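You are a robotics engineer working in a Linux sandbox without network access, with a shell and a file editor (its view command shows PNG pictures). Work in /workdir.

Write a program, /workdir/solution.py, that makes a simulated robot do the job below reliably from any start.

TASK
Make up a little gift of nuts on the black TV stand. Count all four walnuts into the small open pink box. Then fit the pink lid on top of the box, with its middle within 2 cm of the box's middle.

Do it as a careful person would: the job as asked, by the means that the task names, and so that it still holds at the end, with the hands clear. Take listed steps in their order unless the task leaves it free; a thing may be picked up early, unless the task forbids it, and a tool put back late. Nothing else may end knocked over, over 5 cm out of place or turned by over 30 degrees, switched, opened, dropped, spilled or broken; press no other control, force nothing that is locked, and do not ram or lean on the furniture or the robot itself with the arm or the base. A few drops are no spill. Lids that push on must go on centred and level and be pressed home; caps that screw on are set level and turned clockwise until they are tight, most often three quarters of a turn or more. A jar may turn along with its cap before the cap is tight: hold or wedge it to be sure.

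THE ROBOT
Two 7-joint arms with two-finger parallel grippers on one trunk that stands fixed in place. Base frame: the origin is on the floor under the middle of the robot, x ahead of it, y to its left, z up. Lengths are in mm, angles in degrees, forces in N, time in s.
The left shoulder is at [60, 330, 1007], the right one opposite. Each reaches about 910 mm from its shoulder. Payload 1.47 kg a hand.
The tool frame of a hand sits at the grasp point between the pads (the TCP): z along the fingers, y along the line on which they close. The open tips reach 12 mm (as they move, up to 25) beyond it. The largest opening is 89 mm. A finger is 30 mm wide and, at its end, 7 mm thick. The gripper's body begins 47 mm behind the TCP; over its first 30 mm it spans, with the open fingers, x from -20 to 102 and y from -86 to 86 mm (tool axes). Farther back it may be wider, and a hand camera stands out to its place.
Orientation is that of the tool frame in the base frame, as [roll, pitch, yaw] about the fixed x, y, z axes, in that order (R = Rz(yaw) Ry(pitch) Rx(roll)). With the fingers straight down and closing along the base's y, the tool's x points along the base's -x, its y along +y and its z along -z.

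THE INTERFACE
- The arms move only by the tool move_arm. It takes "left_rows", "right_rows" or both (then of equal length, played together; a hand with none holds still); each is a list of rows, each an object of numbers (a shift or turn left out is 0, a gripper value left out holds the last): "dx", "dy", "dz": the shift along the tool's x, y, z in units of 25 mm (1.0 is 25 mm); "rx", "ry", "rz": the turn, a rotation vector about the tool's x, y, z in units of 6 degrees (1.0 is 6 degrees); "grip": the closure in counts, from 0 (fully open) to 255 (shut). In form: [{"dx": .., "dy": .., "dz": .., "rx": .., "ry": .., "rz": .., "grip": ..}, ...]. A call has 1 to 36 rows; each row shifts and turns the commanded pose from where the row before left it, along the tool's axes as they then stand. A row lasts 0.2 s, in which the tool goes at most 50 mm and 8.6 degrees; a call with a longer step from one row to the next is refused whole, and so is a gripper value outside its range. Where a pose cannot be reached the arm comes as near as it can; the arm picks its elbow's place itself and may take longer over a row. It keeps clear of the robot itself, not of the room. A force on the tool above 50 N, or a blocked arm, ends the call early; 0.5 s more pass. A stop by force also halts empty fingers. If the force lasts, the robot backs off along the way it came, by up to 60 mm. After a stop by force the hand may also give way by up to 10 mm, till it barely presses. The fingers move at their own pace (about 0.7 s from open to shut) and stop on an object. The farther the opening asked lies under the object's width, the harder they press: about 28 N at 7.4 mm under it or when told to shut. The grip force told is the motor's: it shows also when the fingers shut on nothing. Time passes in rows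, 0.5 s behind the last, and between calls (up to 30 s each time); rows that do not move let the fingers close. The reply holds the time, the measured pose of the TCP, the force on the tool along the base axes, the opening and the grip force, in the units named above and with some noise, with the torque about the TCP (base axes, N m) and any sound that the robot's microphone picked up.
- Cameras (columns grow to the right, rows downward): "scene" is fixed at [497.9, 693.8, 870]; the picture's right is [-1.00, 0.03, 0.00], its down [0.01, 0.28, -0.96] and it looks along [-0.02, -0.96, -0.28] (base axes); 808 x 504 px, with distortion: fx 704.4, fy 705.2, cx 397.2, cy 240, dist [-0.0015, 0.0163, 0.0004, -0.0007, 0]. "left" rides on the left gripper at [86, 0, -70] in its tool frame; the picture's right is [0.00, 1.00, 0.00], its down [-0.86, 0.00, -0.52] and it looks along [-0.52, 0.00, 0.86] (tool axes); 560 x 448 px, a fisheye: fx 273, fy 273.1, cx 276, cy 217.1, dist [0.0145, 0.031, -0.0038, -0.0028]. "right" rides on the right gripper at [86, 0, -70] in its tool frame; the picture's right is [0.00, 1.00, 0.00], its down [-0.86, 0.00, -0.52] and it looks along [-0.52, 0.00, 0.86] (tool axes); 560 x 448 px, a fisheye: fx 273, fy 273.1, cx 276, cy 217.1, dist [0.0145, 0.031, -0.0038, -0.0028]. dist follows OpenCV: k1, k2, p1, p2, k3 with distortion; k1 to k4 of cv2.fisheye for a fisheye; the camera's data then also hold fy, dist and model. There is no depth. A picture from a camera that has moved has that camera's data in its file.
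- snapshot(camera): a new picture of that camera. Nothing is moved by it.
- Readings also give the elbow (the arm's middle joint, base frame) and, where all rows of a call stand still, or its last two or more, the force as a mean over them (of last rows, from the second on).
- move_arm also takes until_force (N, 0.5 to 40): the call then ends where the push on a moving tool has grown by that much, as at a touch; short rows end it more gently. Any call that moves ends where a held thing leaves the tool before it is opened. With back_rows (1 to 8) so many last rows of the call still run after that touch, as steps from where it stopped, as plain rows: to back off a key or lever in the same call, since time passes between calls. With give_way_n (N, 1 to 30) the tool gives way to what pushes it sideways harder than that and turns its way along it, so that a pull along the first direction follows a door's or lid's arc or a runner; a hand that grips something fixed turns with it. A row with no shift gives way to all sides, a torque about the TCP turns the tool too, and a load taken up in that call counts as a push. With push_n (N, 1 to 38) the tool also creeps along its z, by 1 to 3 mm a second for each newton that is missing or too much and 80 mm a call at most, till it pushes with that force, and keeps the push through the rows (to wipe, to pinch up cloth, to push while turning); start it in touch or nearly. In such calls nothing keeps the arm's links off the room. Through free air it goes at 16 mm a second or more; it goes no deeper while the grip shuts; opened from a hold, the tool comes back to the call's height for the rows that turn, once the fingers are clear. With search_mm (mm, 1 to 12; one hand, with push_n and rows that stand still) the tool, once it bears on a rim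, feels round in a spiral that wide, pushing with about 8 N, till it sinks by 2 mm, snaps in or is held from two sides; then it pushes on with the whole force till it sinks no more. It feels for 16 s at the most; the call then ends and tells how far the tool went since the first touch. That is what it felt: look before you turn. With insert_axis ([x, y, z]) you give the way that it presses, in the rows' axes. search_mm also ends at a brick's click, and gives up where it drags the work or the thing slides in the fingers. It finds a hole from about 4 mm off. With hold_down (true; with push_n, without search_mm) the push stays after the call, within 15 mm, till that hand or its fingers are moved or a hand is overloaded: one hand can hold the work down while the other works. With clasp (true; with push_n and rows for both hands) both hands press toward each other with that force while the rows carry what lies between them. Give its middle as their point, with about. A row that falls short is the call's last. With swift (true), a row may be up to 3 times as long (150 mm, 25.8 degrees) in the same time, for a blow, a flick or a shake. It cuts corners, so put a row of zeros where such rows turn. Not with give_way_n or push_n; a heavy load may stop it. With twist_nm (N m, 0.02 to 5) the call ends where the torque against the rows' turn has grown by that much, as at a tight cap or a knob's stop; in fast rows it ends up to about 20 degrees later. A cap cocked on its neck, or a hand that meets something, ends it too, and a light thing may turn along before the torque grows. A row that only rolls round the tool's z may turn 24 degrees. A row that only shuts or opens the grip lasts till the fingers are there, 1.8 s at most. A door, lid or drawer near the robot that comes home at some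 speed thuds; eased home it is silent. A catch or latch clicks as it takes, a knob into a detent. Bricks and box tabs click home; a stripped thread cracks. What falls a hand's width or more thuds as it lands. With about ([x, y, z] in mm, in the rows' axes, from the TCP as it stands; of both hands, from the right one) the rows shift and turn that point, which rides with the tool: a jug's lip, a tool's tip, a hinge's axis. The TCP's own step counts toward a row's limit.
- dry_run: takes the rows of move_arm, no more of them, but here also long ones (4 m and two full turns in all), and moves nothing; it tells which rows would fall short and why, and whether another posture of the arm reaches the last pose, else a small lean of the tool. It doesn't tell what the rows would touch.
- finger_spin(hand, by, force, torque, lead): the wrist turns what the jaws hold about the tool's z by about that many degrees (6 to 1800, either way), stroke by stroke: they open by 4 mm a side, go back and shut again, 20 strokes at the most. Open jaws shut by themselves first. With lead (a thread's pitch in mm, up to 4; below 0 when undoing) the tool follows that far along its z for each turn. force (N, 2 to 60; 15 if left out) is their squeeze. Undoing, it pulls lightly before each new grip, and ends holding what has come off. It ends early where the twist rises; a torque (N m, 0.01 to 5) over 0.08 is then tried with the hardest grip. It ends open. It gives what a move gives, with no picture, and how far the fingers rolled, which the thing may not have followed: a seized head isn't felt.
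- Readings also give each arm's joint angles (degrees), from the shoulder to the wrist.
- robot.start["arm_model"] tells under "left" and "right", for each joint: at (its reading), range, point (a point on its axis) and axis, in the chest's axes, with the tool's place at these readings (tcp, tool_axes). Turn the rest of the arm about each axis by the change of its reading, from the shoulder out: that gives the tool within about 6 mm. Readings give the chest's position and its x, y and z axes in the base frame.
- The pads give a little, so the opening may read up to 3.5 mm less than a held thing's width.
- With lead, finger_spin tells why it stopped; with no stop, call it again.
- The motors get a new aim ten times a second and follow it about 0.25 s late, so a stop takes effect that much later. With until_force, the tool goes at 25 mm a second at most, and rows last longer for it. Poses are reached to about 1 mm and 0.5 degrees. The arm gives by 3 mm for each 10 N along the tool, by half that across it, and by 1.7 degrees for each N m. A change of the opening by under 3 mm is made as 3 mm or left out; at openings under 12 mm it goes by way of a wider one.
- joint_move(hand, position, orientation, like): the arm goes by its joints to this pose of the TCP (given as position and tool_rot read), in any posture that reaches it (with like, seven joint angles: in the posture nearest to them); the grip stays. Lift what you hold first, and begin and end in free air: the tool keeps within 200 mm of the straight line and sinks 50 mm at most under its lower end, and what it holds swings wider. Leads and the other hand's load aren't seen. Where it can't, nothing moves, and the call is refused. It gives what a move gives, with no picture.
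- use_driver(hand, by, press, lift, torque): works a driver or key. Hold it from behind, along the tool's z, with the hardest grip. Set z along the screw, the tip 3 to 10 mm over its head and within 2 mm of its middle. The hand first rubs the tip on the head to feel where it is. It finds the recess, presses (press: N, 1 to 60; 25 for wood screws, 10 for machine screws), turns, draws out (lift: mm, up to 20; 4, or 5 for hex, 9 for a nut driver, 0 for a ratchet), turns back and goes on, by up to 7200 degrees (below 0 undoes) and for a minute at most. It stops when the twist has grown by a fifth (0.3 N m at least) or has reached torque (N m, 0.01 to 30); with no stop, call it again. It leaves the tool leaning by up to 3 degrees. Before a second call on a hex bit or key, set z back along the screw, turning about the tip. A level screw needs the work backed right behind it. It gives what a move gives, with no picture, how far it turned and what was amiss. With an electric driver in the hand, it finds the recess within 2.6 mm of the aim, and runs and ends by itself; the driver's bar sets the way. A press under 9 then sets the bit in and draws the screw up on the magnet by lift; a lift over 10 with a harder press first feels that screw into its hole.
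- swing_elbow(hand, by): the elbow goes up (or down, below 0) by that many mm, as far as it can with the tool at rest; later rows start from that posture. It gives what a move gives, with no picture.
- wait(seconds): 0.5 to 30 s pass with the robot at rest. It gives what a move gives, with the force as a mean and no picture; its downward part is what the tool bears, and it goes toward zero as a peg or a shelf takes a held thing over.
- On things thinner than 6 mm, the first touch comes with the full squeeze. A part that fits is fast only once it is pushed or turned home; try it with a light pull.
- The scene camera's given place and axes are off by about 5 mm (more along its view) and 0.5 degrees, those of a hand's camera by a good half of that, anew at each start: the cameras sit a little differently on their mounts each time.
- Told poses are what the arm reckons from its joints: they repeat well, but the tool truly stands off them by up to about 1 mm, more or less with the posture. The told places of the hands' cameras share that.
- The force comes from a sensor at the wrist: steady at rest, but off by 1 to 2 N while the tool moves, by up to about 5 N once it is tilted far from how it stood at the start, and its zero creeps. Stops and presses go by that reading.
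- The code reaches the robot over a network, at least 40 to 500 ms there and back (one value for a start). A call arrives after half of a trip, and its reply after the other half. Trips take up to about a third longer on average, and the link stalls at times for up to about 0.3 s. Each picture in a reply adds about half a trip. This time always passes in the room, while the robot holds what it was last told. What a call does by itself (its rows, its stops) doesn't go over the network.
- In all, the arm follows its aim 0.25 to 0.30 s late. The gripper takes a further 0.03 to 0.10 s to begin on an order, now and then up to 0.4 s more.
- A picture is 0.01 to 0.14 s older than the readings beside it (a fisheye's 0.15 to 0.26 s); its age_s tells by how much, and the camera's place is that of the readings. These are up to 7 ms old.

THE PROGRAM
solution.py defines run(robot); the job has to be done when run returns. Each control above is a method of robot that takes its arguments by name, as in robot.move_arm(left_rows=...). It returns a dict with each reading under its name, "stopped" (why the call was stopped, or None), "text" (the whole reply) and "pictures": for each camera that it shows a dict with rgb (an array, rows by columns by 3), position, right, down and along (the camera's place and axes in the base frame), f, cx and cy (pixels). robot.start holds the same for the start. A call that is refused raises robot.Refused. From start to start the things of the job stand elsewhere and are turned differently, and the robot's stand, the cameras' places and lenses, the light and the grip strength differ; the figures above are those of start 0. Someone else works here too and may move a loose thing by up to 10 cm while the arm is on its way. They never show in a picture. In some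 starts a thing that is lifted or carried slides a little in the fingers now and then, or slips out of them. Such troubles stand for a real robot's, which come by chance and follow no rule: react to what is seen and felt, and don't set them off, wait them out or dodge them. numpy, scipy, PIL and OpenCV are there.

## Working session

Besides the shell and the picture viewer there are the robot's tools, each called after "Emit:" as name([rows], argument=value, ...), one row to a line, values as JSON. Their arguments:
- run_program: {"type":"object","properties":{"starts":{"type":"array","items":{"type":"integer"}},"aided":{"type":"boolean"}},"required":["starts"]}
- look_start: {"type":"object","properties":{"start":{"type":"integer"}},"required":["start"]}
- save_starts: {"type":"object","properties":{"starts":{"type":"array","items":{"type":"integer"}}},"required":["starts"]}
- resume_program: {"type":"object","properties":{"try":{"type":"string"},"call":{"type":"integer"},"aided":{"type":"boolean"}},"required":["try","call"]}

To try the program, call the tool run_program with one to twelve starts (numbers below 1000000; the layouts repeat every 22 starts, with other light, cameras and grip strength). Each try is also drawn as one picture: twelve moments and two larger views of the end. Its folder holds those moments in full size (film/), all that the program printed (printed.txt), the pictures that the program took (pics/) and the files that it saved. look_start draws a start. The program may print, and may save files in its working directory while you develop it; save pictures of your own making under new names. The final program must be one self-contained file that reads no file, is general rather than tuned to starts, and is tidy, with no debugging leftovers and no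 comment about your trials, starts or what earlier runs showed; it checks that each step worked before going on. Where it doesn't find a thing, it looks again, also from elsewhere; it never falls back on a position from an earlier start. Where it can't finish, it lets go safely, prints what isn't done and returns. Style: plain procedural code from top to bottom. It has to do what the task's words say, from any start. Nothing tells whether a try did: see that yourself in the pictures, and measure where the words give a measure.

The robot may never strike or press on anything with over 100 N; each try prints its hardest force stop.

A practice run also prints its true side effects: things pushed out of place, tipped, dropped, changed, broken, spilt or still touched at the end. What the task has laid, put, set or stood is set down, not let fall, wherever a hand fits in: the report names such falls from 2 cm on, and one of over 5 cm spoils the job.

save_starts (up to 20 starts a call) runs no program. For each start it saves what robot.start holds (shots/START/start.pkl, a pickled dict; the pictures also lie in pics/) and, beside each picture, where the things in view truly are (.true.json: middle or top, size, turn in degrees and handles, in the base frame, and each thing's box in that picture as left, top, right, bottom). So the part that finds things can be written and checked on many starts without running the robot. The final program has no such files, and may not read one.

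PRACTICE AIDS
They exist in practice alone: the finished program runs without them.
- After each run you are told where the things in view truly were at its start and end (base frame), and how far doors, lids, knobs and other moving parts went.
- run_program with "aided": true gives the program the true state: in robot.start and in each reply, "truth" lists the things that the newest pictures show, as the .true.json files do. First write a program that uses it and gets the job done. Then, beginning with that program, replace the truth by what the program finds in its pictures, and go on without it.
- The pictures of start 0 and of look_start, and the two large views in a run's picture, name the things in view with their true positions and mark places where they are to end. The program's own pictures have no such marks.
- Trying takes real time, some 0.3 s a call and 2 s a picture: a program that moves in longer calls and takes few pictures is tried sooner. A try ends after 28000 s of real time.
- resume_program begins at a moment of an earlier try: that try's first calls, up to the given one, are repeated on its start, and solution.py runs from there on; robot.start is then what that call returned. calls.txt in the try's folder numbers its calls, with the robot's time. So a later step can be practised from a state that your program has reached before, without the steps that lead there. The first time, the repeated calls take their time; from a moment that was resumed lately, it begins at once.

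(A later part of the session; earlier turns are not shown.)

```bash
cd /workdir && cat src/g_watch.py; ls runs/014_start104; grep -n "joint_move" runs/014_start104/calls.txt | head -12 | cut -c1-400
```

```text
# ---------------------------------------------------------------- keeping track

def look(robot, hand):
    """A picture from a hand's camera, once the arm has come to rest."""
    note(robot.wait(seconds=0.5))
    check_load(hand)
    return make_view(hand, note(robot.snapshot(camera=hand))["pictures"][hand])


def look_from(robot, plan):
    """Go to a viewpoint and take a picture, with empty fingers opened out of the way."""
    approach(robot, plan, "have a look")
    if world[plan["hand"]]["load"] is None and gap_now(plan["hand"]) < 80:
        set_gap(robot, plan["hand"], OPEN)
    return look(robot, plan["hand"])


def look_at(robot, hand, target, earlier=(), distance=230.0):
    return look_from(robot, plan_look(hand, target, distance, earlier))


def in_sight(view, point, things):
    """Whether the picture would show something at that point."""
    eye = camera_frame(view)[:3, 3]
    line = np.linspace(point, eye, 24)[2:]
    around = project(view, point + 10 * np.vstack([np.eye(3), -np.eye(3)]))
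    return sample(view["free"], around).min() > 0.5 and clearance(line, 0, furniture() + things) > 8


def measure(view, name, guesses):
    """The pose of the box or lid on the top that the picture bears out best, starting from some guesses; or None."""
    size, calibrated = BOX if name == "box" else LID, world[view["name"]]["calibrated"]
    fits = [fit_block([view], guess, size, FLAT, 1e-3 if calibrated else 1.0) for guess in guesses]
    fits = [fit for fit in fits if fit["share"] > 0.62 and fit["worst"] > 0.25 and fit["doubt"] < (1 if calibrated else 6)]
    return max(fits, key=lambda fit: fit["share"])["pose"] if fits else None


def track(view, name):
    """Find the box or lid in a picture, where it was or else anywhere on the top. Returns whether it is seen."""
    size, other, other_size = (BOX, "lid", LID) if name == "box" else (LID, "box", BOX)
    view = without_block(view, world[other], other_size)
    before = world[name]
    frame = None if before is None else measure(view, name, [before])
    if frame is None or before is not None and apart(frame, before) > 8:
        rough, score = search_block([view], size, TOP)
        frame = measure(view, name, rough @ pose(yaw=np.array([0, 90]))) if score > 0.45 else None
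    if frame is None:
        return False
    if before is not None and abs(wrap(heading(frame) - heading(before))) > 90:
        frame = frame @ pose(yaw=180)
    moved = before is None or apart(frame, before) > 20
    way = apply(inverse(view["frame"]) @ frame, [(0, 0, size[2])])[0]
    if moved or norm(way) < 340 and norm(way[:2]) < 0.7 * way[2]:
        world[name] = frame
    if moved and name == "box":
        world["box_home"] = frame
    return True


def line_up(robot, plan, name, purpose):
    """Go to the beginning of a stroke and see that the box or lid is still there.

    Returns the small shift and turn that fit the stroke to it, or None if it has been moved.
    """
    approach(robot, plan, purpose)
    hand, planned = plan["hand"], world[name]
    if not track(look(robot, hand), name):
        if not track(look_at(robot, hand, planned[:3, 3], distance=300), name):
            world[name] = None
            raise Trouble("the %s is not where it was" % name)
        if correction(planned, world[name]) is not None:
            approach(robot, plan, purpose)
    return correction(planned, world[name])


def correction(before, after):
    """The motion from a thing's planned pose to its measured one; None if they lie far apart."""
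    turn = wrap(heading(after) - heading(before), 180)
    if norm(after[:3, 3] - before[:3, 3]) > 6 or abs(turn) > 4:
        return None
    return shifted(before @ pose(yaw=turn), after[:3, 3] - before[:3, 3]) @ inverse(before)


def locate_nut(nut):
    """Put a walnut where its sight lines meet, at the likelier of its two levels."""
    eyes, rays, errors = (np.array(values) for values in zip(*nut["sights"]))
    across = (np.eye(3) - rays[:, :, None] * rays[:, None]) / errors[:, None, None]
    rows = np.vstack([across.reshape(-1, 3), (0, 0, 1)])
    options = []
    for level in NUT_LEVELS:
        aims = np.append(across @ eyes[:, :, None], level)
        point = np.linalg.lstsq(rows, aims, rcond=None)[0]
        off_tray = 0 if world["tray"] is None else clearance(point[None], 0, [tray_block(RIM)])
        unlikely = np.clip(off_tray if level == NUT_LEVELS[0] else 4 - off_tray, 0, 12)
        options.append((((rows @ point - aims) ** 2).sum() + unlikely, point))
    nut["at"] = min(options, key=lambda option: option[0])[1]


def track_nuts(view):
    """Bring the list of walnuts that lie on the stand up to date with a picture."""
    eye = camera_frame(view)[:3, 3]
    sights = [(ray, fill) for ray, fill in nut_rays(view) if not through_opening(eye, ray)]
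    kept = []

    def add_sight(nut, ray, fill):
        error = 0.005 * norm(at_height(eye, ray, NUT_LEVELS[0]) - eye) + 12 * max(1.05 - fill, 0)
        error += 0 if world[view["name"]]["calibrated"] else 5
        nut["sights"] = [(*sight[:2], np.hypot(sight[2], 0.8)) for sight in nut["sights"]] + [(eye, ray, error)]
        locate_nut(nut)
        kept.append(nut)

    for nut in world["nuts"]:
        misses = [norm(np.cross(nut["at"] - eye, ray)) for ray, _ in sights]
        if min(misses, default=np.inf) < 18:
            ray, fill = sights.pop(int(np.argmin(misses)))
            if min(misses) > 8 and fill > 1.05:
                nut["sights"] = [(*sight[:2], sight[2] + 3) for sight in nut["sights"]]
            add_sight(nut, ray, fill)
        elif not in_sight(view, nut["at"], loose_things([nut])):
            kept.append(nut)
    for ray, fill in sights:
        point = at_height(eye, ray, NUT_LEVELS[0])
        if fill > 0.55 and inside_stand(point) > 0 and all(norm(point - nut["at"]) > 26 for nut in kept):
            add_sight({"sights": [], "tried": []}, ray, fill)
    world["nuts"] = kept


def track_all(view):
    for name in ("box", "lid"):
        track(view, name)
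    track_nuts(view)


def get_bearings(robot):
    """A first picture of the room, from the start's photographs."""
    world.update(reading=dict(robot.start), box=None, lid=None, tray=None, ball=None, nuts=[], slips=[], corners=[],
                 boxed=0, surveyed=False, closed=False)
    for hand in HANDS:
        set_up_arm(hand, robot.start)
    views = [make_view(hand, robot.start["pictures"][hand]) for hand in HANDS]
    for further in ((), ("scene",)):
        views += [make_view(name, robot.start["pictures"][name]) for name in further]
        world["stand"], stand_score = find_stand(views)
        world["bowl"], bowl_score = find_bowl(views)
        if min(stand_score, bowl_score) > 0.3:
            break
    else:
        raise Trouble("the TV stand and its bowl are not to be seen")
    world["ball"] = find_ball(views)
    world["box"], world["lid"] = search_box_and_lid(views)
    world["box_home"] = world["box"]
    for view in views[:2]:
        track_nuts(view)
    find_tray(views)
    for hand in HANDS:
        world[hand]["park"] = plan_park(hand)
        if world[hand]["park"] is None:
            raise Trouble("there is no room to park the %s arm" % hand)


def find_tray(views):
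    """Find the tablet case: where it was, or else under the walnuts."""
    if world["tray"] is None and not world["nuts"]:
        return
    middle = np.mean([nut["at"] for nut in world["nuts"]], 0) if world["tray"] is None else world["tray"][:3, 3]
    outline = np.array([(1, 1), (1, -1), (-1, -1), (-1, 1)]) * TRAY[:2] / 2
    frame, score = match_outline(views, TOP + TRAY[2], outline, np.arange(0, 180, 3), middle, 70, 2.0)
    if score > 0.25 or world["tray"] is None:
        world["tray"] = shifted(frame, (0, 0, TOP))


def calibrate(robot, hand):
    """Find how the hand's camera really sits on its mount, from three unlike views of the box."""
    views, misses = [], []
    for _ in range(7):
        before = world["box"]
        view = look_at(robot, hand, apply(before, [(0, 0, 50)])[0], views + misses, 200)
        if not track(view, "box"):
            misses.append(view)
            if len(misses) > 1:
                world["box"] = None
                raise Trouble("the box is not where it was")
            continue
        track(view, "lid")
        views = views * int(apart(before, world["box"]) < 14) + [view]
        if len(views) == 3:
            bare = [without_block(view, world["lid"], LID) for view in views]
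            fit = fit_block(bare, world["box"], BOX, FLAT, 1.0)
            if fit["share"] > 0.8 and fit["doubt"] < 2:
                world[hand].update(mount=fit["mount"], calibrated=True)
                world["box"] = fit["pose"]
                return
            views = views[2:]
    raise Trouble("the views of the box do not agree")


def survey(robot, hand):
    """Two close views of the walnuts, which also show just where the bowl and the tablet case stand."""
    views = []
    for _ in range(2):
        if world["nuts"]:
            views.append(look_at(robot, hand, np.mean([nut["at"] for nut in world["nuts"]], 0), views, 290))
            track_all(views[-1])
    if views:
        bowl, score = find_bowl(views)
        if score > 0.3:
            world["bowl"] = bowl
        world["ball"] = find_ball(views) if find_ball(views) is not None else world["ball"]
        find_tray(views)
        for nut in world["nuts"]:
            locate_nut(nut)
    world["surveyed"] = True


def search(robot, found):
    """Look over the whole top, part by part and from changing sides, until something has been found."""
    views = []
    for x, y in ((130, 60), (150, 260), (110, -130), (280, 60), (120, -290), (280, -150)) * 2:
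        plan = best_of(plan_look, apply(world["stand"], [(x, y, TOP)])[0], 300.0, views[-6:])
        if plan is not None:
            views.append(look_from(robot, plan))
            track_all(views[-1])
            if found():
                return True
    return False


def nuts_in_box(view):
    """How many walnuts the picture shows inside the box."""
    eye = camera_frame(view)[:3, 3]
    return sum(through_opening(eye, ray) for ray, _ in nut_rays(view))
calls.txt
film
film.png
log.txt
pics
printed.txt
solution.py
worlds.pkl
1:1 6.6 s joint_move
2:2 8.7 s joint_move
3:3 10.7 s joint_move
4:4 12.4 s joint_move
6:6 14.9 s joint_move
7:7 16.4 s joint_move
8:8 18.0 s joint_move
9:9 19.5 s joint_move
12:12 22.3 s joint_move
13:13 23.6 s joint_move
14:14 24.8 s joint_move
15:15 26.1 s joint_move
```

```bash
cd /workdir && grep -n "Setback" runs/014_start104/log.txt | head -2 | cut -c1-120; sed -n 1,75p runs/014_start104/log.txt | grep -v "track \|track_nuts\|fit_block" | cut -c1-200; echo; grep -v "track \|fit_block" runs/014_start110/log.txt | sed -n 20,75p | cut -c1-220
```

```text
89: 101.2 PRINT Setback: the left arm was stopped on its way: stopped (left hand): the arm was blocked; the commanded po
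121: 134.2 PRINT Setback: the left arm was stopped on its way: stopped (left hand): the arm was blocked; the commanded p
   0.0 = get_bearings stand (556.9 -112.2 0.0 | y20.8 p0.0 r0.0) bowl [ 771. -233.    0.] ball [ 658.3 -292.8  491. ] box (681.8 48.2 460.0 | y85.2 p0.0 r0.0) lid (597.3 153.7 460.0 | y52.8 p0.0 r0.0)
   0.0 > shift_next_nut 
   0.0     > calibrate left
   0.0       > approach have a look left cost 8 end (648.0 60.5 606.3 | y-20.0 p-30.0 r180.0)
   0.0         = plan_route right legs 4 room 43 
  13.2         = set_gap 89 -> 88.8 
  13.2         = plan_route left legs 4 room 40 
  20.6       = look #0 (648.0 60.3 606.0 | y-19.9 p-30.0 r179.8) 
  20.6       > approach have a look left cost 33 end (625.3 71.2 603.0 | y60.0 p-15.0 r180.0)
  20.6         = plan_route left legs 4 room 25 
  27.1       = look #1 (625.3 70.9 603.0 | y59.8 p-15.0 r-179.8) 
  27.1       > approach have a look left cost 35 end (644.4 36.8 603.6 | y-160.0 p15.0 r-180.0)
  27.1         = plan_route left legs 4 room 26 
  35.9       = look #2 (643.8 36.5 603.8 | y-160.0 p14.8 r-180.0) 
  35.9   = calibrate mount [0.53, 0.12, 0.71, 0.02, 0.21, -0.04] box (684.9 50.6 460.0 | y86.5 p0.0 r0.0)  TRUE [686.0, 51.0, 498.0] y-93.0 t0 [1.8s]
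  35.9 > shift_next_nut 
  35.9     > survey left
  35.9       > approach have a look left cost 6 end (593.5 -116.4 673.4 | y0.0 p-30.0 r180.0)
  35.9         = plan_route left legs 1 room 31 
  44.1       = look #3 (593.3 -116.4 673.6 | y0.0 p-30.0 r179.7) 
  44.1       > approach have a look left cost 14 end (514.3 -35.3 659.8 | y80.0 p-15.0 r180.0)
  44.1         = plan_route left legs 1 room 39 
  47.6       = look #4 (514.1 -35.4 659.8 | y80.1 p-15.2 r179.8) 
  47.6   = survey bowl [ 771. -233.    0.]  TRUE [783.0, -235.0, 537.0] y-69.0 t0 tray (631.9 -110.4 460.0 | y120.0 p0.0 r0.0)  TRUE [633.0, -110.0, 466.0] y-61.0 t0 nuts [593.1 -70.8 486.9]d[-0.9  0.
  47.6 > shift_next_nut 
  47.6   > pick_nut [593.1 -70.8 486.9] seat [-0.   0.  16.4] left cost 5 end (588.8 -70.8 502.7 | y0.0 p-15.0 r180.0)
  47.6     > approach pick up a walnut left cost 5 end (588.8 -70.8 502.7 | y0.0 p-15.0 r180.0)
  47.6       = plan_route left legs 1 room 60 
  53.4     = set_gap 52 -> 52.0 
  54.5     = look #5 (569.2 -70.9 589.9 | y-0.1 p-15.1 r179.8) 
  58.9     = move False 5 want [589.3 -70.7 502.7] at (589.4 -70.1 502.8 | y-0.1 p-14.9 r180.0) F [-0.3, 0.1, 0.0] gap 52.0  
  59.9     = look #6 (589.4 -70.1 502.7 | y-0.1 p-14.9 r179.9) 
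  59.9     = nut_share 1.00 
  61.5     = set_gap 0 -> 33.3 
  63.5     = move False  want [569.9 -70.7 590.1] at (570.1 -70.0 590.2 | y0.5 p-14.9 r180.0) F [-0.1, 0.0, -0.1] gap 33.3  
  63.5   > box_nut left
  63.5     > approach put a walnut into the box left cost 35 end (673.6 53.9 528.2 | y-3.5 p-20.0 r-170.0)
  63.5       = plan_route left legs 1 room 17 
  67.7     = look #7 (661.4 45.6 589.3 | y-3.6 p-20.0 r-170.0) 
  72.6     = move False 3 want [673.9  53.9 528.2] at (674.7 56.7 527.5 | y-3.5 p-20.0 r-170.0) F [-0.3, 0.0, -0.1] gap 33.3  
  73.7     = look #8 (674.8 57.1 527.3 | y-3.6 p-20.0 r-170.0) 
  74.8     = set_gap 39 -> 39.2 
  76.7     = move False  want [662.9  49.1 589.2] at (662.0 49.7 589.2 | y-3.6 p-20.0 r-170.0) F [0.0, 0.1, 0.0] gap 39.2  
  77.7     = set_gap 16 -> 16.0 
  78.7   = look #9 (662.0 49.7 589.1 | y-3.6 p-20.0 r-170.0) 
  78.7 > shift_next_nut 
  78.7   > pick_nut [649.9 -84.8 486.8] seat [ 0.  -0.  16.4] left cost 23 end (646.2 -80.5 502.2 | y130.0 p20.0 r180.0)
  78.7     > approach pick up a walnut left cost 23 end (646.2 -80.5 502.2 | y130.0 p20.0 r180.0)
  78.7       = plan_route left legs 4 room 20 
  87.3     = set_gap 52 -> 52.5 
  88.3     = look #10 (629.8 -60.8 587.3 | y130.1 p20.1 r-179.8) 

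  24.1       > approach have a look left cost 11 end (366.2 -203.1 659.1 | y20.0 p-30.0 r180.0)
  24.1         = plan_route left legs 1 room 33 
  29.9       = look #3 (366.2 -203.0 659.2 | y20.1 p-29.7 r180.0) 
  29.9       = track_nuts [ 431.2 -239.3  487. ]d[ 1.2  0.7 -0. ] [ 471.1 -168.7  487. ]d[ 1.1  1.3 -0. ] [ 501.3 -219.2  487. ]d[ 1.3  0.8 -0. ] [ 471.3 -289.2  487. ]d[ 1.3  0.8 -0. ] [ 279.6 -470.8  487. ]d[-190.4 -18
  29.9       > approach have a look left cost 24 end (330.4 -244.8 653.4 | y-140.0 p0.0 r180.0)
  29.9         = plan_route left legs 1 room 32 
  35.7       = look #4 (330.4 -245.1 653.1 | y-139.8 p-0.1 r179.8) 
  35.7       = track_nuts [ 430.6 -238.9  486.9]d[ 0.6  1.1 -0.1] [ 470.8 -168.9  486.8]d[ 0.8  1.1 -0.2] [ 500.9 -219.2  486.9]d[ 0.9  0.8 -0.1] [ 470.7 -289.4  486.8]d[ 0.7  0.6 -0.2] [ 279.6 -470.8  487. ]d[-190.4 -18
  35.7   = survey bowl [ 488. -416.    0.]  TRUE [487.0, -420.0, 537.0] y-114.0 t0 tray (469.4 -225.4 460.0 | y75.0 p0.0 r0.0)  TRUE [470.0, -226.0, 466.0] y-106.0 t0 nuts [ 430.6 -238.9  486.9]d[ 0.6  1.1 -0.1] [ 470.8 
  35.7 > shift_next_nut 
  35.7   > pick_nut [ 470.8 -168.9  486.8] seat [-0.   0.  16.4] left cost 3 end (469.7 -168.0 503.2 | y-40.0 p-5.0 r180.0)
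  35.7     > approach pick up a walnut left cost 3 end (469.7 -168.0 503.2 | y-40.0 p-5.0 r180.0)
  35.7       = plan_route left legs 4 room 29 
  45.8     = set_gap 52 -> 52.0 
  46.9     = look #5 (464.6 -163.8 593.1 | y-40.1 p-4.9 r180.0) 
  46.9     = track_nuts [ 430.  -239.4  487.2]d[0.  0.6 0.2] [ 471.2 -169.1  486.7]d[ 1.2  0.9 -0.3] [ 501.1 -219.1  486.9]d[ 1.1  0.9 -0.1] [ 470.8 -289.3  486.8]d[ 0.8  0.7 -0.2] [ 278.7 -476.3  475. ]d[-191.3 -186.3  
  51.5     = move False 5 want [ 470.1 -168.2  503.1] at (470.1 -168.5 503.5 | y-40.2 p-4.9 r180.0) F [0.1, -0.2, -0.2] gap 52.0  
  52.6     = look #6 (470.1 -168.1 503.2 | y-40.2 p-4.9 r180.0) 
  52.6     = nut_share 1.00 
  53.8     = set_gap 0 -> 32.6 
  56.0     = move False  want [ 465.1 -164.   592.8] at (465.0 -163.7 592.4 | y-40.2 p-5.1 r180.0) F [0.1, -0.2, -0.1] gap 32.6  
  56.0   > box_nut left
  56.0     > approach put a walnut into the box left cost 16 end (562.6 -31.3 519.4 | y62.9 p0.0 r180.0)
  56.0       = plan_route left legs 1 room 18 
  60.4     = look #7 (562.5 -31.4 590.6 | y62.8 p0.0 r179.9) 
  65.3     = move False 3 want [562.4 -31.7 519.4] at (562.8 -31.5 519.0 | y62.8 p0.0 r179.9) F [0.0, -0.1, -0.1] gap 32.6  
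  66.4     = look #8 (562.6 -31.4 519.1 | y62.8 p0.0 r179.9) 
  67.8     = set_gap 39 -> 38.8 
  69.9     = move False  want [562.4 -31.7 590.4] at (562.4 -31.5 590.2 | y62.8 p0.0 r179.9) F [0.0, 0.0, -0.5] gap 38.8  
  71.1     = set_gap 16 -> 16.7 
  72.2   = look #9 (562.6 -31.7 590.2 | y62.7 p-0.1 r180.0) 
  72.2   = track_nuts [ 430.  -239.5  487.4]d[0.  0.5 0.4] [ 500.9 -219.1  486.9]d[ 0.9  0.9 -0.1] [ 470.8 -289.2  486.7]d[ 0.8  0.8 -0.3] [ 278.7 -476.3  475. ]d[-191.3 -186.3  -12. ] inbox 1 
  72.2 > shift_next_nut 
  72.2     > calibrate right
  72.2       > approach have a look right cost 10 end (550.3 10.8 606.3 | y-60.0 p-30.0 r-180.0)
  72.2         = plan_route left legs 4 room 26 
  82.5         = set_gap 89 -> 88.7 
  82.5         = plan_route right legs 4 room 25 
  91.0       = look #10 (550.3 10.3 606.4 | y-60.1 p-30.0 r180.0) 
  91.0       > approach have a look right cost 19 end (554.9 -32.7 611.4 | y-140.0 p0.0 r180.0)
  91.0         = plan_route right legs 1 room 28 
  96.0       = look #11 (554.6 -32.4 611.5 | y-140.1 p0.0 r-179.7) 
  96.0       > approach have a look right cost 18 end (571.9 -3.0 611.4 | y80.0 p0.0 r180.0)
  96.0         = plan_route right legs 1 room 50 
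 102.3       = look #12 (571.8 -2.9 611.3 | y79.8 p0.3 r180.0) 
 102.3   = calibrate mount [-1.25, 1.36, -2.52, -0.05, -0.22, 0.04] box (568.9 -20.2 460.0 | y153.4 p0.0 r0.0)  TRUE [568.0, -21.0, 498.0] y153.0 t0 [1.3s]
 102.3 > shift_next_nut 
 102.3   > pick_nut [ 278.7 -476.3  475. ] seat [-3.6  0.  17.9] right cost 36 end (276.5 -475.1 493.1 | y-130.0 p-10.0 r-172.0)
 102.3     > approach pick up a walnut right cost 36 end (276.5 -475.1 493.1 | y-130.0 p-10.0 r-172.0)
 102.3     ! approach Trouble('there is no free way for the right arm')
 102.3   ! pick_nut Trouble('there is no free way for the right arm')
 102.3 ! shift_next_nut Trouble('there is no free way for the right arm')
 102.3 PRINT Setback: there is no free way for the right arm.
 102.3 > shift_next_nut 
 102.3   > pick_nut [ 278.7 -476.3  475. ] seat [-3.6  0.  17.9] right cost 36 end (276.5 -475.1 493.1 | y-130.0 p-10.0 r-172.0)
 102.3     > approach pick up a walnut right cost 36 end (276.5 -475.1 493.1 | y-130.0 p-10.0 r-172.0)
```

View /workdir/runs/014_start104/film.png

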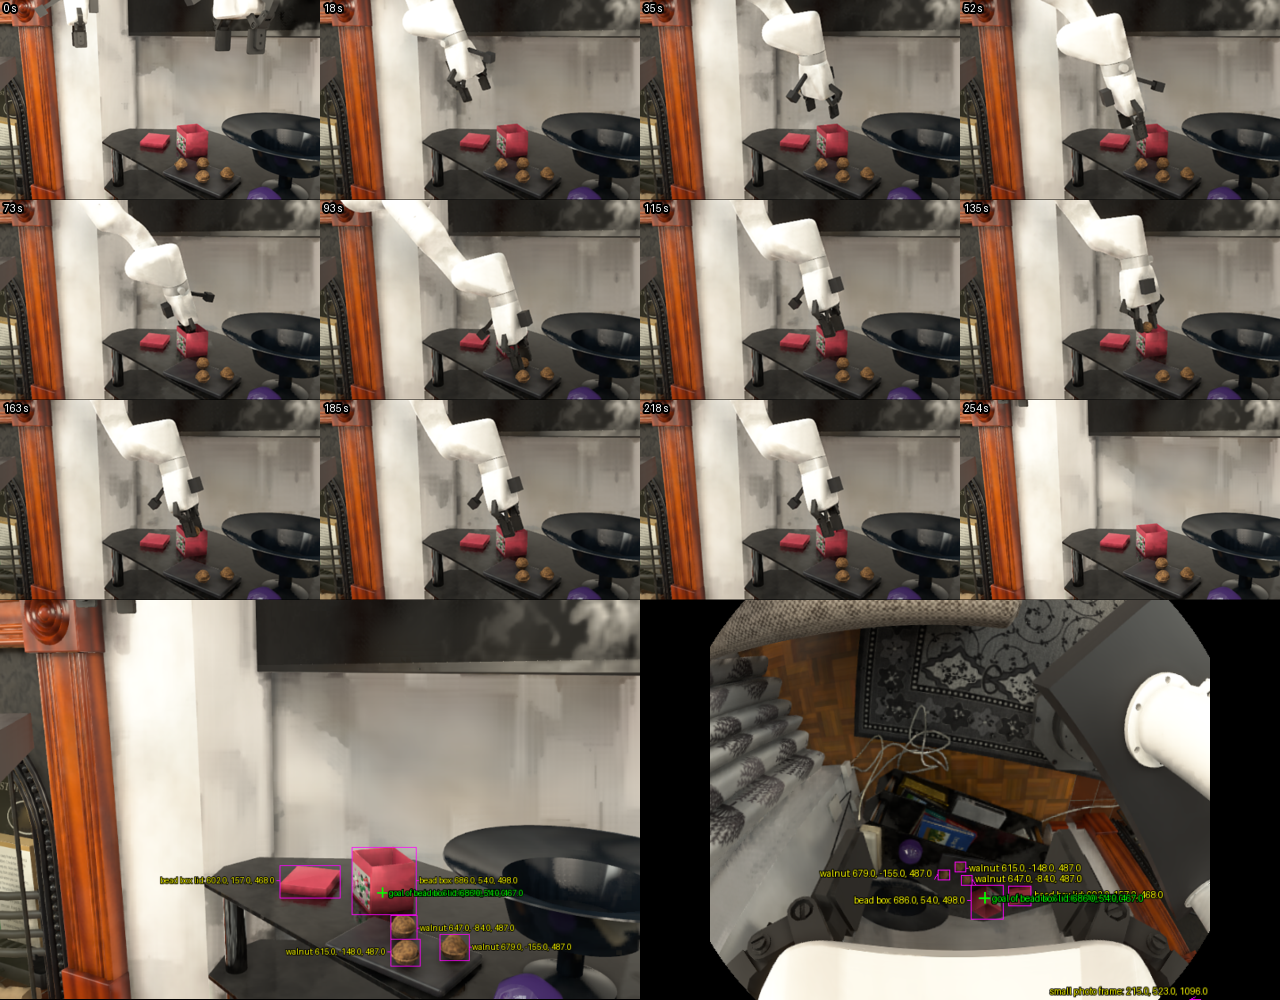

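```bash
cd /workdir && cat ds.py lib.py | head -60; cat boxlog.py; cat build.py ed.py
```

```text
import glob,pickle,json,sys,copy,numpy as np
from PIL import Image
exec('\n'.join(open(f).read() for f in sorted(glob.glob('src/*.py'))))
np.set_printoptions(suppress=True,precision=1,linewidth=200)
def files(d): return [f for f in sorted(glob.glob(d+'/pics/*.png'),key=lambda f:int(f.split('/')[-1].split('_')[0])) if not f.split('/')[-1].startswith('000')]
_W={}
def load(d,i):
    if d not in _W: _W[d]=(pickle.load(open(d+'/worlds.pkl','rb')),files(d))
    W,F=_W[d]; world.clear(); world.update(pickle.loads(W[i])); f=F[i]
    p=json.load(open(f[:-4]+'.json')); p['rgb']=np.array(Image.open(f).convert('RGB'))
    return make_view(f[:-4].split('_')[-1],p),p
def count(d): return len(pickle.load(open(d+'/worlds.pkl','rb')))
def truth(name): return [t for t in world['reading'].get('truth',[]) if t['name']==name]
def tpose(name):
    t=truth({'box':'bead box','lid':'bead box lid'}[name])
    return pose(*t[0]['centre'][:2],t[0]['centre'][2]-t[0]['size'][2]/2,t[0]['yaw']) if t else None
def draw(view,p,frame=None,size=None,label=''):
    im=(255*(p['rgb']/255.)**.8).astype(np.uint8); m=(im*.5).astype(np.uint8); m[view['pink']]=(255,120,160); m[view['tan']]=(220,200,0); m[view['free']==0,2]=160
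    if frame is not None:
        for q in project(view,apply(frame,block_edges(size,10)[0])): cv2.circle(m,tuple(q.astype(int).tolist()),1,(0,255,255),-1)
        tr=trace_outline(view,frame,size,3,None)
        for q in tr[1][tr[3]]: cv2.circle(m,tuple(q.astype(int).tolist()),1,(0,255,0),-1)
    cv2.putText(im,label,(4,16),0,.5,(0,255,0),1)
    return np.hstack([im,m])
def sheet(ims,cols=2,scale=.85):
    ims=ims+[ims[0]*0]*(-len(ims)%cols); o=np.vstack([np.hstack(ims[i:i+cols]) for i in range(0,len(ims),cols)])
    Image.fromarray(cv2.resize(o,None,fx=scale,fy=scale,interpolation=cv2.INTER_AREA)).save('m1.png')
import pickle,json,numpy as np,cv2
from scipy.spatial.transform import Rotation as Rot
def load(s): return pickle.load(open(f'shots/{s}/start.pkl','rb'))
def truth(s):
    T={}
    for c in ['scene','left','right']:
        for t in json.load(open(f'shots/{s}/pics/000_{c}.true.json'))['things']:
            T[(t['name'],tuple(t['centre']))]=t
    out={}
    for k in sorted(T): out.setdefault(k[0],[]).append(T[k])
    return out
def axes(p):
    A=np.array([p['right'],p['down'],p['along']],float)
    u,_,v=np.linalg.svd(A); return u@v
def project(p,P):
    P=np.asarray(P,float); c=(P-np.asarray(p['position']))@axes(p).T
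    x,y,z=c[...,0],c[...,1],c[...,2]; k=p['dist']
    if p['model']=='fisheye':
        r=np.hypot(x,y)+1e-9; t=np.arctan2(r,z); t2=t*t
        s=t*(1+t2*(k[0]+t2*(k[1]+t2*(k[2]+t2*k[3]))))/r
        u,v=x*s,y*s
        u=np.where(t>1.45,1e4,u)
    else:
        z=np.maximum(z,1e-3);a,b=x/z,y/z; r2=a*a+b*b; s=1+r2*(k[0]+r2*(k[1]+r2*k[4]))
        u=a*s+2*k[2]*a*b+k[3]*(r2+2*a*a); v=b*s+k[2]*(r2+2*b*b)+2*k[3]*a*b
    return np.stack([p['cx']+p['f']*u,p['cy']+p['fy']*v],-1)
def rays(p,uv):
    uv=np.asarray(uv,float); a=(uv[...,0]-p['cx'])/p['f']; b=(uv[...,1]-p['cy'])/p['fy']; k=p['dist']
    if p['model']=='fisheye':
        rd=np.hypot(a,b)+1e-9; t=rd.copy()
        for _ in range(12):
            t2=t*t; t=rd/(1+t2*(k[0]+t2*(k[1]+t2*(k[2]+t2*k[3]))))
        d=np.stack([a/rd*np.sin(t),b/rd*np.sin(t),np.cos(t)],-1)
import sys,re,glob
for a in sys.argv[1:]:
  for d in sorted(glob.glob('runs/'+a+'*')):
    o=[]; last=None
    for l in open(d+'/log.txt'):
        m=re.search(r'track box .* TRUE \[(.*?), (.*?), (.*?)\] y(\S+)',l) or re.search(r'box TRUE \[(.*?), (.*?), (.*?)\] y(\S+)',l)
        if m:
            c=tuple(round(float(x)) for x in m.groups())
            if last and c!=last and max(abs(x-y) for x,y in zip(c,last))>1: o.append('[%+d %+d %+d°]'%(c[0]-last[0],c[1]-last[1],c[3]-last[3])); last=c
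            last=last or c
        m=re.search(r'> (box_nut|slide_box|drag_lid|lay_lid|press_lid|put_down|search|calibrate)',l)
        if m: o.append(m.group(1).replace('box_nut','\n   nut'))
        m=re.search(r'approach put a walnut.*cost (\d+) end \(\S+ \S+ (\S+) \| y\S+ p(\S+) r(\S+)\)',l)
        if m: o.append('z%s p%s r%s'%m.groups()[1:])
        m=re.search(r'move True (3|6|9|12|15|36) want .*? at \(\S+ \S+ (\S+)',l)
        if m: o.append('STOP%s@%s'%m.groups())
        if 'PRINT' in l: o.append('"'+l.split('PRINT')[1].strip()[:34]+'"')
    print(d,' '.join(o))
import sys,glob
s='\n\n'.join(open(f).read().rstrip('\n')+'\n' for f in sorted(glob.glob('src/*.py')))
if 'final' not in sys.argv: s+=open('dev.py').read()
open('solution.py','w').write(s); compile(s,'solution.py','exec'); print(len(s.split('\n')),'lines')
def sub(f,a,b,n=1):
    f=f if '/' in f or f.endswith('.py') else [x for x in __import__('glob').glob('src/'+f+'_*.py')][0]
    s=open(f).read(); assert s.count(a)>=1,(f,a); open(f,'w').write(s.replace(a,b) if n==0 else s.replace(a,b,n))
```

```bash
cd /workdir && sed -n 76,100p runs/014_start104/log.txt | grep -v "track" | cut -c1-200; grep -n "10[01]\.\|9[5-9]\.[0-9] s" runs/014_start104/calls.txt | head; ls runs/014_start104/film; cat t21.py; cat src/d_vision.py src/e_things.py
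```

```text
  92.6     = move False 5 want [646.1 -80.4 502. ] at (646.3 -80.8 502.2 | y130.0 p19.9 r179.8) F [-0.3, 0.0, 0.2] gap 52.5  
  93.7     = look #11 (646.0 -80.9 502.1 | y130.0 p19.9 r179.8) 
  93.7     = nut_share 1.00 
  95.4     = set_gap 0 -> 35.5 
  97.6     = move False  want [629.7 -60.7 587.5] at (629.7 -60.1 587.0 | y130.0 p19.8 r179.8) F [-0.3, 0.0, 0.0] gap 35.5  
  97.6   > box_nut left
  97.6     > approach put a walnut into the box left cost 35 end (689.8 53.3 523.4 | y-4.1 p-20.0 r180.0)
  97.6       = plan_route left legs 1 room 13 
 101.2     ! approach Trouble('the left arm was stopped on its way: stopped (left hand): the arm was blocked; the commanded pose is now the measured one')
 101.2   ! box_nut Trouble('the left arm was stopped on its way: stopped (left hand): the arm was blocked; the commanded pose is now the measured one')
 101.2 ! shift_next_nut Trouble('the left arm was stopped on its way: stopped (left hand): the arm was blocked; the commanded pose is now the measured one')
 101.2 PRINT Setback: the left arm was stopped on its way: stopped (left hand): the arm was blocked; the commanded pose is now the measured one.
 101.2 > put_down 
 101.2   > approach put a thing down left cost 23 end (646.1 -80.4 502.0 | y130.0 p20.0 r180.0)
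 101.2     = plan_route left legs 4 room -5 
 108.7   = move False 5 want [640.6 -73.8 525.5] at (640.2 -74.4 525.4 | y129.8 p19.9 r179.9) F [-0.2, -0.1, 0.1] gap 35.5  
 112.3   = move True 3 want [646.1 -80.4 499. ] at (646.9 -79.7 502.0 | y130.5 p20.2 r-179.7) F [-0.3, 0.0, 0.5] gap 35.5 stopped in row 14 (left hand): the force on the tool changed by as much as was
 113.3   = set_gap 50 -> 49.6 
 115.5   = move False  want [629.7 -60.7 587.5] at (628.9 -60.9 587.4 | y129.5 p20.0 r179.8) F [0.1, -0.1, -0.2] gap 49.6  
 116.5 = look #12 (629.1 -60.7 587.2 | y129.5 p19.9 r179.8) 
60:60 95.4 s move_arm
61:61 97.6 s move_arm
62:62 101.2 s joint_move
121:121 195.8 s move_arm
122:122 199.5 s joint_move
00_0s.png
01_18s.png
02_35s.png
03_52s.png
04_73s.png
05_93s.png
06_115s.png
07_135s.png
08_163s.png
09_185s.png
10_218s.png
11_254s.png
from ds import *
ims=[]
for a in sys.argv[1:]:
    d,i=a.split(':'); v,p=load(glob.glob('runs/'+d+'*')[0],int(i)); ims.append(draw(v,p,label=a))
sheet(ims,2,.75)
# ---------------------------------------------------------------- cameras

def make_view(name, picture):
    """A picture with its camera, its colour maps and a mask of what the robot itself does not hide."""
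    frame = np.eye(4)
    axes = np.array([picture["right"], picture["down"], picture["along"]], float)
    frame[:3, :3] = Rotation.from_matrix(axes.T).as_matrix()
    frame[:3, 3] = picture["position"]
    rgb = cv2.GaussianBlur(np.asarray(picture["rgb"], np.float32), (0, 0), 0.7)
    some = rgb[::3, ::3].reshape(-1, 3)
    grey = some[(some.max(1) < 245) & (some.max(1) > 60) & (some.min(1) > 0.72 * some.max(1))]
    rgb /= np.median(grey / grey.mean(1, keepdims=True), 0)
    red, green, blue = np.moveaxis(rgb, -1, 0)
    view = {"name": name, "frame": frame, "rgb": rgb, "fisheye": picture["model"] == "fisheye",
            "focal": np.array([picture["f"], picture["fy"]], float), "dist": np.array(picture["dist"], float),
            "centre": np.array([picture["cx"], picture["cy"]], float)}
    view["tool"] = tool_now(name) if name in HANDS else None
    hue = (green - blue) / np.maximum(red - np.minimum(green, blue), 1)
    pink = (red > 1.35 * green + 6) & (red > 1.15 * blue) & (hue < 0.06)
    brightest = np.percentile((red - green)[pink], 90) if pink.any() else 0
    view["pink"] = pink & (red - green > max(22, 0.33 * brightest))
    view["brown"] = (red > 1.42 * blue + 4) & (hue > 0.25) & (hue < 0.72)
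    view["tan"] = view["brown"] & (red > 24)
    view["purple"] = (blue > 1.45 * green + 6) & (red > 1.12 * green) & (blue > red)
    view["free"] = free_mask(view)
    return view


def camera_frame(view, mount=None):
    if view["name"] not in HANDS:
        return view["frame"]
    return view["frame"] @ pose(*(world[view["name"]]["mount"] if mount is None else mount))


def project(view, points, mount=None):
    """Pixels of points (..., 3); points behind the camera land outside the picture."""
    frame = camera_frame(view, mount)
    local = (np.asarray(points, float) - frame[:3, 3]) @ frame[:3, :3]
    k = view["dist"]
    if view["fisheye"]:
        off = norm(local[..., :2]) + 1e-9
        angle = np.minimum(np.arctan2(off, local[..., 2]), 1.6)
        flat = local[..., :2] * (angle * np.polyval([k[3], k[2], k[1], k[0], 1], angle ** 2) / off)[..., None]
    else:
        flat = np.clip(local[..., :2] / np.maximum(local[..., 2:], 1e-3), -1.2, 1.2)
        squared = (flat ** 2).sum(-1, keepdims=True)
        tangent = np.array([k[3], k[2]])
        flat = (flat * (np.polyval([k[4], k[1], k[0], 1], squared) + 2 * (flat @ tangent)[..., None])
                + tangent * squared)
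    return view["centre"] + view["focal"] * flat


def sight_lines(view, pixels):
    """Unit directions of the rays through pixels (n, 2)."""
    pixels = np.asarray(pixels, float).reshape(-1, 1, 2)
    matrix = np.diag([*view["focal"], 1.0])
    matrix[:2, 2] = view["centre"]
    undistort = cv2.fisheye.undistortPoints if view["fisheye"] else cv2.undistortPoints
    flat = undistort(pixels, matrix, view["dist"][:4 if view["fisheye"] else 5]).reshape(-1, 2)
    rays = np.column_stack([flat, np.ones(len(flat))]) @ camera_frame(view)[:3, :3].T
    return rays / norm(rays)[:, None]


def at_height(eye, ray, height):
    return eye + ray * (height - eye[2]) / min(ray[2], -1e-3)


def sample(image, pixels):
    """The image's values at pixels (..., 2), zero outside it."""
    flat = np.reshape(pixels, (-1, 2)).astype(np.float32)
    grid = np.vstack([flat, np.zeros((1024 - len(flat) % 1024, 2), np.float32)]).reshape(-1, 1024, 2)
    values = cv2.remap(np.asarray(image, np.float32), grid, None, cv2.INTER_LINEAR)
    return values.reshape(-1, *image.shape[2:])[:len(flat)].reshape(np.shape(pixels)[:-1] + image.shape[2:])


def free_mask(view):
    free = np.ones(view["rgb"].shape[:2], np.uint8)
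    if view["fisheye"]:
        rows, columns = np.indices(free.shape)
        free[np.hypot(columns - view["centre"][0], rows - view["centre"][1]) > 1.05 * view["focal"][0]] = 0
    eye = camera_frame(view)[:3, 3]
    ring = np.linspace(0, 2 * np.pi, 12, endpoint=False)[:, None]
    for hand in HANDS:
        links, tool, _, _ = forward(hand, joints_now(hand)[None])
        balls = hand_balls(gap_now(hand), world[hand]["load"])
        centres = np.vstack([arm_balls(hand, links)[0], apply(tool[0], balls[:, :3])])
        for centre, radius in zip(centres, np.concatenate([ARM_BALLS[:, 4], balls[:, 3]]) + 4):
            way = centre - eye
            if norm(way) > 1.2 * radius and way @ view["frame"][:3, 2] > 0:
                across = np.linalg.svd(way[None])[2][1:] * radius / np.sqrt(1 - (radius / norm(way)) ** 2)
                outline = project(view, centre + np.cos(ring) * across[0] + np.sin(ring) * across[1])
                cv2.fillPoly(free, [outline.astype(np.int32)], 0)
    return free


# ---------------------------------------------------------------- finding the furniture

def match_outline(views, height, outline, headings, middle, span, step):
    """Where a level outline best follows the pictures' edges. Returns its pose and a score."""
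    half = int(norm(outline).max() / step) + 3
    reach_px = int(span / step)
    ticks = np.arange(-half - reach_px, half + reach_px + 1) * step
    x, y = np.meshgrid(middle[0] + ticks, middle[1] + ticks)
    plane = np.stack([x, y, 0 * x + height], -1)
    edges = np.zeros(x.shape + (2,), np.float32)
    for view in views:
        pixels = project(view, plane)
        light = cv2.GaussianBlur(np.log(sample(view["rgb"], pixels).max(-1) + 12), (0, 0), 1.1)
        slope = cv2.Sobel(light, cv2.CV_32F, 1, 0) + 1j * cv2.Sobel(light, cv2.CV_32F, 0, 1)
        line = slope ** 2 / (np.abs(slope) + 1e-6) / (np.abs(slope) + 0.4)
        free = cv2.erode((sample(view["free"], pixels) > 0.99).astype(np.uint8), np.ones((7, 7)))
        edges += np.dstack([line.real, line.imag]) * free[..., None]
    best = (-np.inf, None)
    for angle in headings:
        corners = outline @ pose(yaw=angle)[:2, :2].T / step + half
        pattern = np.zeros((2 * half + 1, 2 * half + 1, 2), np.float32)
        for first, second in zip(corners, np.roll(corners, -1, 0)):
            across = 2 * np.arctan2(*(second - first)[::-1]) + np.pi
            ends = [tuple(np.round(16 * corner).astype(int).tolist()) for corner in (first, second)]
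            cv2.line(pattern, *ends, (np.cos(across), np.sin(across)), 1, cv2.LINE_8, 4)
        scores = cv2.matchTemplate(edges, pattern, cv2.TM_CCORR) / (pattern ** 2).sum()
        _, score, _, (i, j) = cv2.minMaxLoc(scores)
        if score > best[0]:
            best = (score, pose(middle[0] + (i - reach_px) * step, middle[1] + (j - reach_px) * step, 0, angle))
    return best[1], best[0]


def find_stand(views):
    middle = np.array([184.0, 0.0])
    frame, _ = match_outline(views, TOP, STAND_OUTLINE - middle, np.arange(-90, 90, 2.0), (600, 0), 600, 7.0)
    turns = heading(frame) + np.arange(-2.5, 2.6, 0.25)
    frame, score = match_outline(views, TOP, STAND_OUTLINE - middle, turns, frame[:2, 3], 20, 2.0)
    return frame @ pose(*-middle), score


def find_bowl(views):
    turn = np.linspace(0, 2 * np.pi, 48, endpoint=False)
    circle = (BOWL_RADIUS - 2) * np.stack([np.cos(turn), np.sin(turn)], 1)
    frame, _ = match_outline(views, BOWL_RIM, circle, [0], apply(world["stand"], [(184, 0, 0)])[0], 380, 4.0)
    frame, score = match_outline(views, BOWL_RIM, circle, [0], frame[:2, 3], 12, 2.0)
    return frame[:3, 3], score


def find_ball(views):
    """The paperweight, or None if no picture shows it."""
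    found = []
    for view in views:
        count, _, stats, middles = cv2.connectedComponentsWithStats(view["purple"].astype(np.uint8))
        for i in np.flatnonzero(stats[1:count, cv2.CC_STAT_AREA] > 80) + 1:
            eye = camera_frame(view)[:3, 3]
            point = at_height(eye, sight_lines(view, middles[i])[0], TOP + 31)
            whole = np.pi * (BALL_RADIUS * view["focal"][0] / norm(point - eye)) ** 2
            if inside_stand(point) > 0:
                found.append((min(stats[i, cv2.CC_STAT_AREA] / whole, 0.9) / norm(point - eye), point))
    return max(found, key=lambda item: item[0])[1] if found else None


# ---------------------------------------------------------------- finding box, lid and walnuts

def block_edges(size, count):
    """Points along a block's edges, with each edge's direction and the normals of its two faces."""
    points, along, first, second = [], [], [], []
    for axis in range(3):
        for one, two in zip(*combinations((-1, 1), (-1, 1))):
            way, face, other = np.roll(np.eye(3), -axis, 0) * [[1], [one], [two]]
            for share in np.linspace(-0.42, 0.42, max(2, round(count * size[axis] / 80))):
                points.append((way * share + (face + other) / 2) * size + (0, 0, size[2] / 2))
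                along.append(way)
                first.append(face)
                second.append(other)
    return np.array(points), np.array(along), np.array(first), np.array(second)


def rim_edges(count):
    """The inner edges of the box's rim, in the form of block_edges."""
    points, along, first, second = block_edges(BOX - (2 * WALL, 2 * WALL, 0), count)
    top = points[:, 2] > BOX[2] - 1
    inward = -(first + second)[top] * (1, 1, 0)
    return points[top], along[top], 0 * inward + (0, 0, 1), inward


def hits_block(frames, size, eye, points):
    """Whether the rays from the eye through points (m, 3), given in each block's frame, meet the block."""
    eye = apply(inverse(frames), [eye])
    way = points - eye + 1e-9
    low = (np.array([-0.5, -0.5, 0]) * size - eye) / way
    high = (np.array([0.5, 0.5, 1]) * size - eye) / way
    return np.minimum(low, high).max(-1) < np.maximum(low, high).min(-1)


def without_block(view, frame, size):
    """The view with a block's silhouette masked out."""
    if frame is None:
        return view
    pixels = project(view, apply(frame @ pose(z=-3), block_edges(size + 6, 12)[0]))
    return dict(view, free=cv2.fillConvexPoly(view["free"].copy(), cv2.convexHull(pixels.astype(np.int32)), 0))


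def silhouette_scores(views, frames, size):
    """How well blocks at the given poses explain the pink in the pictures, and how much of them is in view."""
    points, _, first, second = block_edges(size, 4)
    x, y = combinations((-0.25, 0.25), (-0.25, 0.25))
    inner = np.vstack([points - 3 * (first + second), np.stack([x, y, 0 * x + 1], 1) * size])
    outer = points + 5 * (first + second)
    score, seen = np.zeros(len(frames)), np.zeros(len(frames))
    for view in views:
        eye = camera_frame(view)[:3, 3]
        vote = np.dstack([(2 * view["pink"] - 1) * view["free"], view["free"]])
        beside = ~hits_block(frames, size + (4, 4, 2), eye, outer)
        lit = np.ones((len(frames), len(inner)), bool)
        if size is BOX:
            lit &= ~hits_block(shifted(frames, (0, 0, BOX[2])), BOX * (0.9, 0.9, 0.01), eye, inner - (0, 0, BOX[2]))
            lit |= np.abs(inner[:, 2] - BOX[2] + 3) < 1
        within, around = ((sample(vote, project(view, apply(frames, spots))) * used[..., None]).sum(1)
                          / np.maximum(used.sum(1), 1)[:, None] for spots, used in ((inner, lit), (outer, beside)))
        score += (within[:, 0] - around[:, 0]) / 2
        seen += (within[:, 1] + around[:, 1]) / 2
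    return score, seen


def search_block(views, size, height):
    """Search the whole stand for the box or lid. Returns its rough pose, or None, and a score."""
    x, y = combinations(np.arange(0, 370, 8), np.arange(-412, 413, 8))
    spots = apply(world["stand"], np.stack([x, y, 0 * x + height], 1))
    ring = apply(pose(yaw=np.arange(0, 360, 30)), [(34, 0, size[2] - 3)])[:, 0]
    votes = sum(sample(view["pink"] * view["free"], project(view, spots[:, None] + ring)).mean(1) for view in views)
    spots = spots[(votes > max(0.2, 0.6 * votes.max())) & (inside_stand(spots) > 10)]
    if not len(spots):
        return None, 0.0
    frames = pose(*spots.T[:, :, None], np.arange(0, 180, 15)).reshape(-1, 4, 4)
    scores, _ = silhouette_scores(views, frames, size)
    frames = frames[np.argsort(-scores)[:12]]
    for step in (4, 2):
        x, y, yaw = combinations((-step, 0, step), (-step, 0, step), (-1.2 * step, 0, 1.2 * step))
        frames = (frames[:, None] @ pose(x, y, 0, yaw)).reshape(-1, 4, 4)
        scores, seen = silhouette_scores(views, frames, size)
        frames = frames[np.argsort(-scores)[:6]]
    best = np.argmax(scores)
    return (frames[0], scores[best]) if scores[best] > max(0.25, 0.4 * seen[best]) else (None, 0.0)


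def search_box_and_lid(views):
    """Both are the same pink, so each is sought first in turn and the better pair is kept."""
    pairs = []
    for sizes in ((BOX, LID), (LID, BOX)):
        first, first_score = search_block(views, sizes[0], TOP)
        second, second_score = search_block([without_block(view, first, sizes[0]) for view in views], sizes[1], TOP)
        pairs.append((first_score + second_score, (first, second) if sizes[0] is BOX else (second, first)))
    return max(pairs, key=lambda pair: pair[0])[1]


def trace_outline(view, frame, size, span, mount):
    """Find the block's outline near where it is expected.

    Returns points of the block, the pixels found for them, the normals there, whether each was found,
    and the number of the edge that each belongs to (-1 where it need not show).
    """
    edges = zip(block_edges(size, 22), rim_edges(22)) if size is BOX else zip(block_edges(size, 22))
    points, along, first, second = map(np.vstack, edges)
    to_eye = apply(inverse(frame), [camera_frame(view, mount)[:3, 3]]) - points
    outline = ((first * to_eye).sum(1) > 0) != ((second * to_eye).sum(1) > 0)
    points, along, outward, to_eye = points[outline], along[outline], (first + second)[outline], to_eye[outline]
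    pixels, ahead, outside = (project(view, apply(frame, points + step), mount) for step in (0, along, outward))
    normals = (ahead - pixels)[:, ::-1] * (1, -1)
    normals *= (np.sign((normals * (outside - pixels)).sum(1)) / (norm(normals) + 1e-9))[:, None]
    steps = np.arange(-span - 2, span + 2.1, 0.5)
    lines = pixels[:, None] + normals[:, None] * steps[:, None]
    shown = sample(view["free"], lines).min(1) > 0.5
    chroma = sample(view["rgb"][..., 0] - view["rgb"][..., 1], lines)
    drop = chroma[:, :-6] - chroma[:, 6:]
    rows, peak = np.arange(len(points)), drop[:, 1:-1].argmax(1) + 1
    before, top, after = (drop[rows, peak + k] for k in (-1, 0, 1))
    offset = steps[peak + 3] + 0.25 * np.clip((after - before) / (2 * top - before - after + 1e-6), -1, 1)
    found = pixels + normals * offset[:, None]
    good = (shown & (top > 0.3 * chroma[rows, peak]) & (top > 10) & (top >= np.maximum(before, after))
            & (sample(view["pink"], found - 2 * normals) > 0.3))
    inner = (outward * points)[:, :2].sum(1) < 0
    if size is BOX:  # label and reflection may hide the lower edges; the inner rim stands out only from above
        shown &= (points[:, 2] > size[2] - 1) & (~inner | (to_eye[:, 2] > 0.7 * norm(to_eye[:, :2])))
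    return points, found, normals, good, np.where(shown, (outward + 1) @ (1, 3, 9) + 27 * inner, -1)


def fit_block(views, frame, size, freedom, mount_freedom=1e-3):
    """Refine a block's pose on its outline in one hand's pictures.

    freedom gives how far it may be off in x, y, z, yaw, pitch and roll. Returns the pose, the camera's mount
    correction, the doubt that remains about the block's place, and the shares of the whole outline and of its
    worst edge that agree with the pictures.
    """
    mount = world[views[0]["name"]]["mount"]
    spread = np.concatenate([freedom, mount_freedom * np.array([3.0, 3.0, 3.0, 0.35, 0.35, 0.35])])
    guess = np.zeros(12)

    def misses(values, traces):
        change = values * spread
        moved = frame @ pose(*change[:6])
        return [((project(view, apply(moved, points), mount + change[6:]) - found) * normals).sum(1) * good
                for view, (points, found, normals, good, _) in zip(views, traces)]

    def costs(values, traces, scale):
        return np.concatenate([scale * np.arcsinh(np.concatenate(misses(values, traces)) / scale), values])

    for span in (14, 8, 4, 3):
        change = guess * spread
        traces = [trace_outline(view, frame @ pose(*change[:6]), size, span, mount + change[6:]) for view in views]
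        result = least_squares(costs, guess, args=(traces, span / 6), max_nfev=15)
        guess = result.x
    agreeing = [(good & (np.abs(miss) < 1.5))[edges == edge]
                for miss, (_, _, _, good, edges) in zip(misses(guess, traces), traces) for edge in set(edges) - {-1}]
    doubt = np.sqrt(np.diag(np.linalg.inv(result.jac.T @ result.jac)))[:3] * spread[:3]
    return {"pose": frame @ pose(*(guess * spread)[:6]), "mount": mount + (guess * spread)[6:], "doubt": doubt.max(),
            "share": sum(map(np.sum, agreeing)) / max(sum(map(len, agreeing)), 25),
            "worst": min((edge.mean() for edge in agreeing if len(edge) > 6), default=0)}


def nut_rays(view):
    """Rays to the walnuts that a picture shows on the stand, each with how much of a whole walnut it shows."""
    eye = camera_frame(view)[:3, 3]
    edge = np.vstack([np.linspace(a, b, 30) for a, b in zip(STAND_OUTLINE, np.roll(STAND_OUTLINE, -1, 0))])
    edge = apply(world["stand"], np.column_stack([edge, np.full(len(edge), TOP)]))
    region = cv2.fillPoly(np.zeros_like(view["free"]), [project(view, edge).astype(np.int32)], 1)
    mask = cv2.morphologyEx((view["tan"] * region).astype(np.uint8), cv2.MORPH_CLOSE, np.ones((3, 3)))
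    depth = cv2.distanceTransform(mask, cv2.DIST_L2, 5)
    pixels = np.stack([columns, rows], 1)
    discs = []
    while depth.max() > 3 and len(discs) < 12:
        _, inner, _, middle = cv2.minMaxLoc(depth)
        point = at_height(eye, sight_lines(view, middle)[0], NUT_LEVELS[0])
        radius = view["focal"][0] * 16 / norm(point - eye)
        if 0.5 * radius < inner < 1.6 * radius:
            discs.append((middle, radius))
        cv2.circle(depth, middle, int(max(1.45 * min(radius, 1.3 * inner), inner) + 1), 0, -1)
    found = []
    for middle, radius in discs:
        distance = norm(pixels - middle)
        nearest = np.min([norm(pixels - other) for other, _ in discs], 0)
        own = pixels[(distance < 1.5 * radius) & (distance <= nearest)]
        found.append((sight_lines(view, own.mean(0))[0], len(own) / (np.pi * radius ** 2)))
    return found


def nut_share(view, seat):
    """How much of the place between the fingertips shows a walnut's colour."""
    x, y = combinations(np.linspace(-8, 8, 7), np.linspace(-8, 8, 7))
    points = apply(view["tool"], [seat]) + np.stack([x, y], 1) @ view["frame"][:3, :2].T
    return sample(view["brown"], project(view, points)).mean()


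def through_opening(eye, ray):
    if world["box"] is None:
        return False
    local = apply(inverse(world["box"]), [at_height(eye, ray, RIM)])[0]
    return bool((np.abs(local[:2]) < BOX[:2] / 2).all())
```

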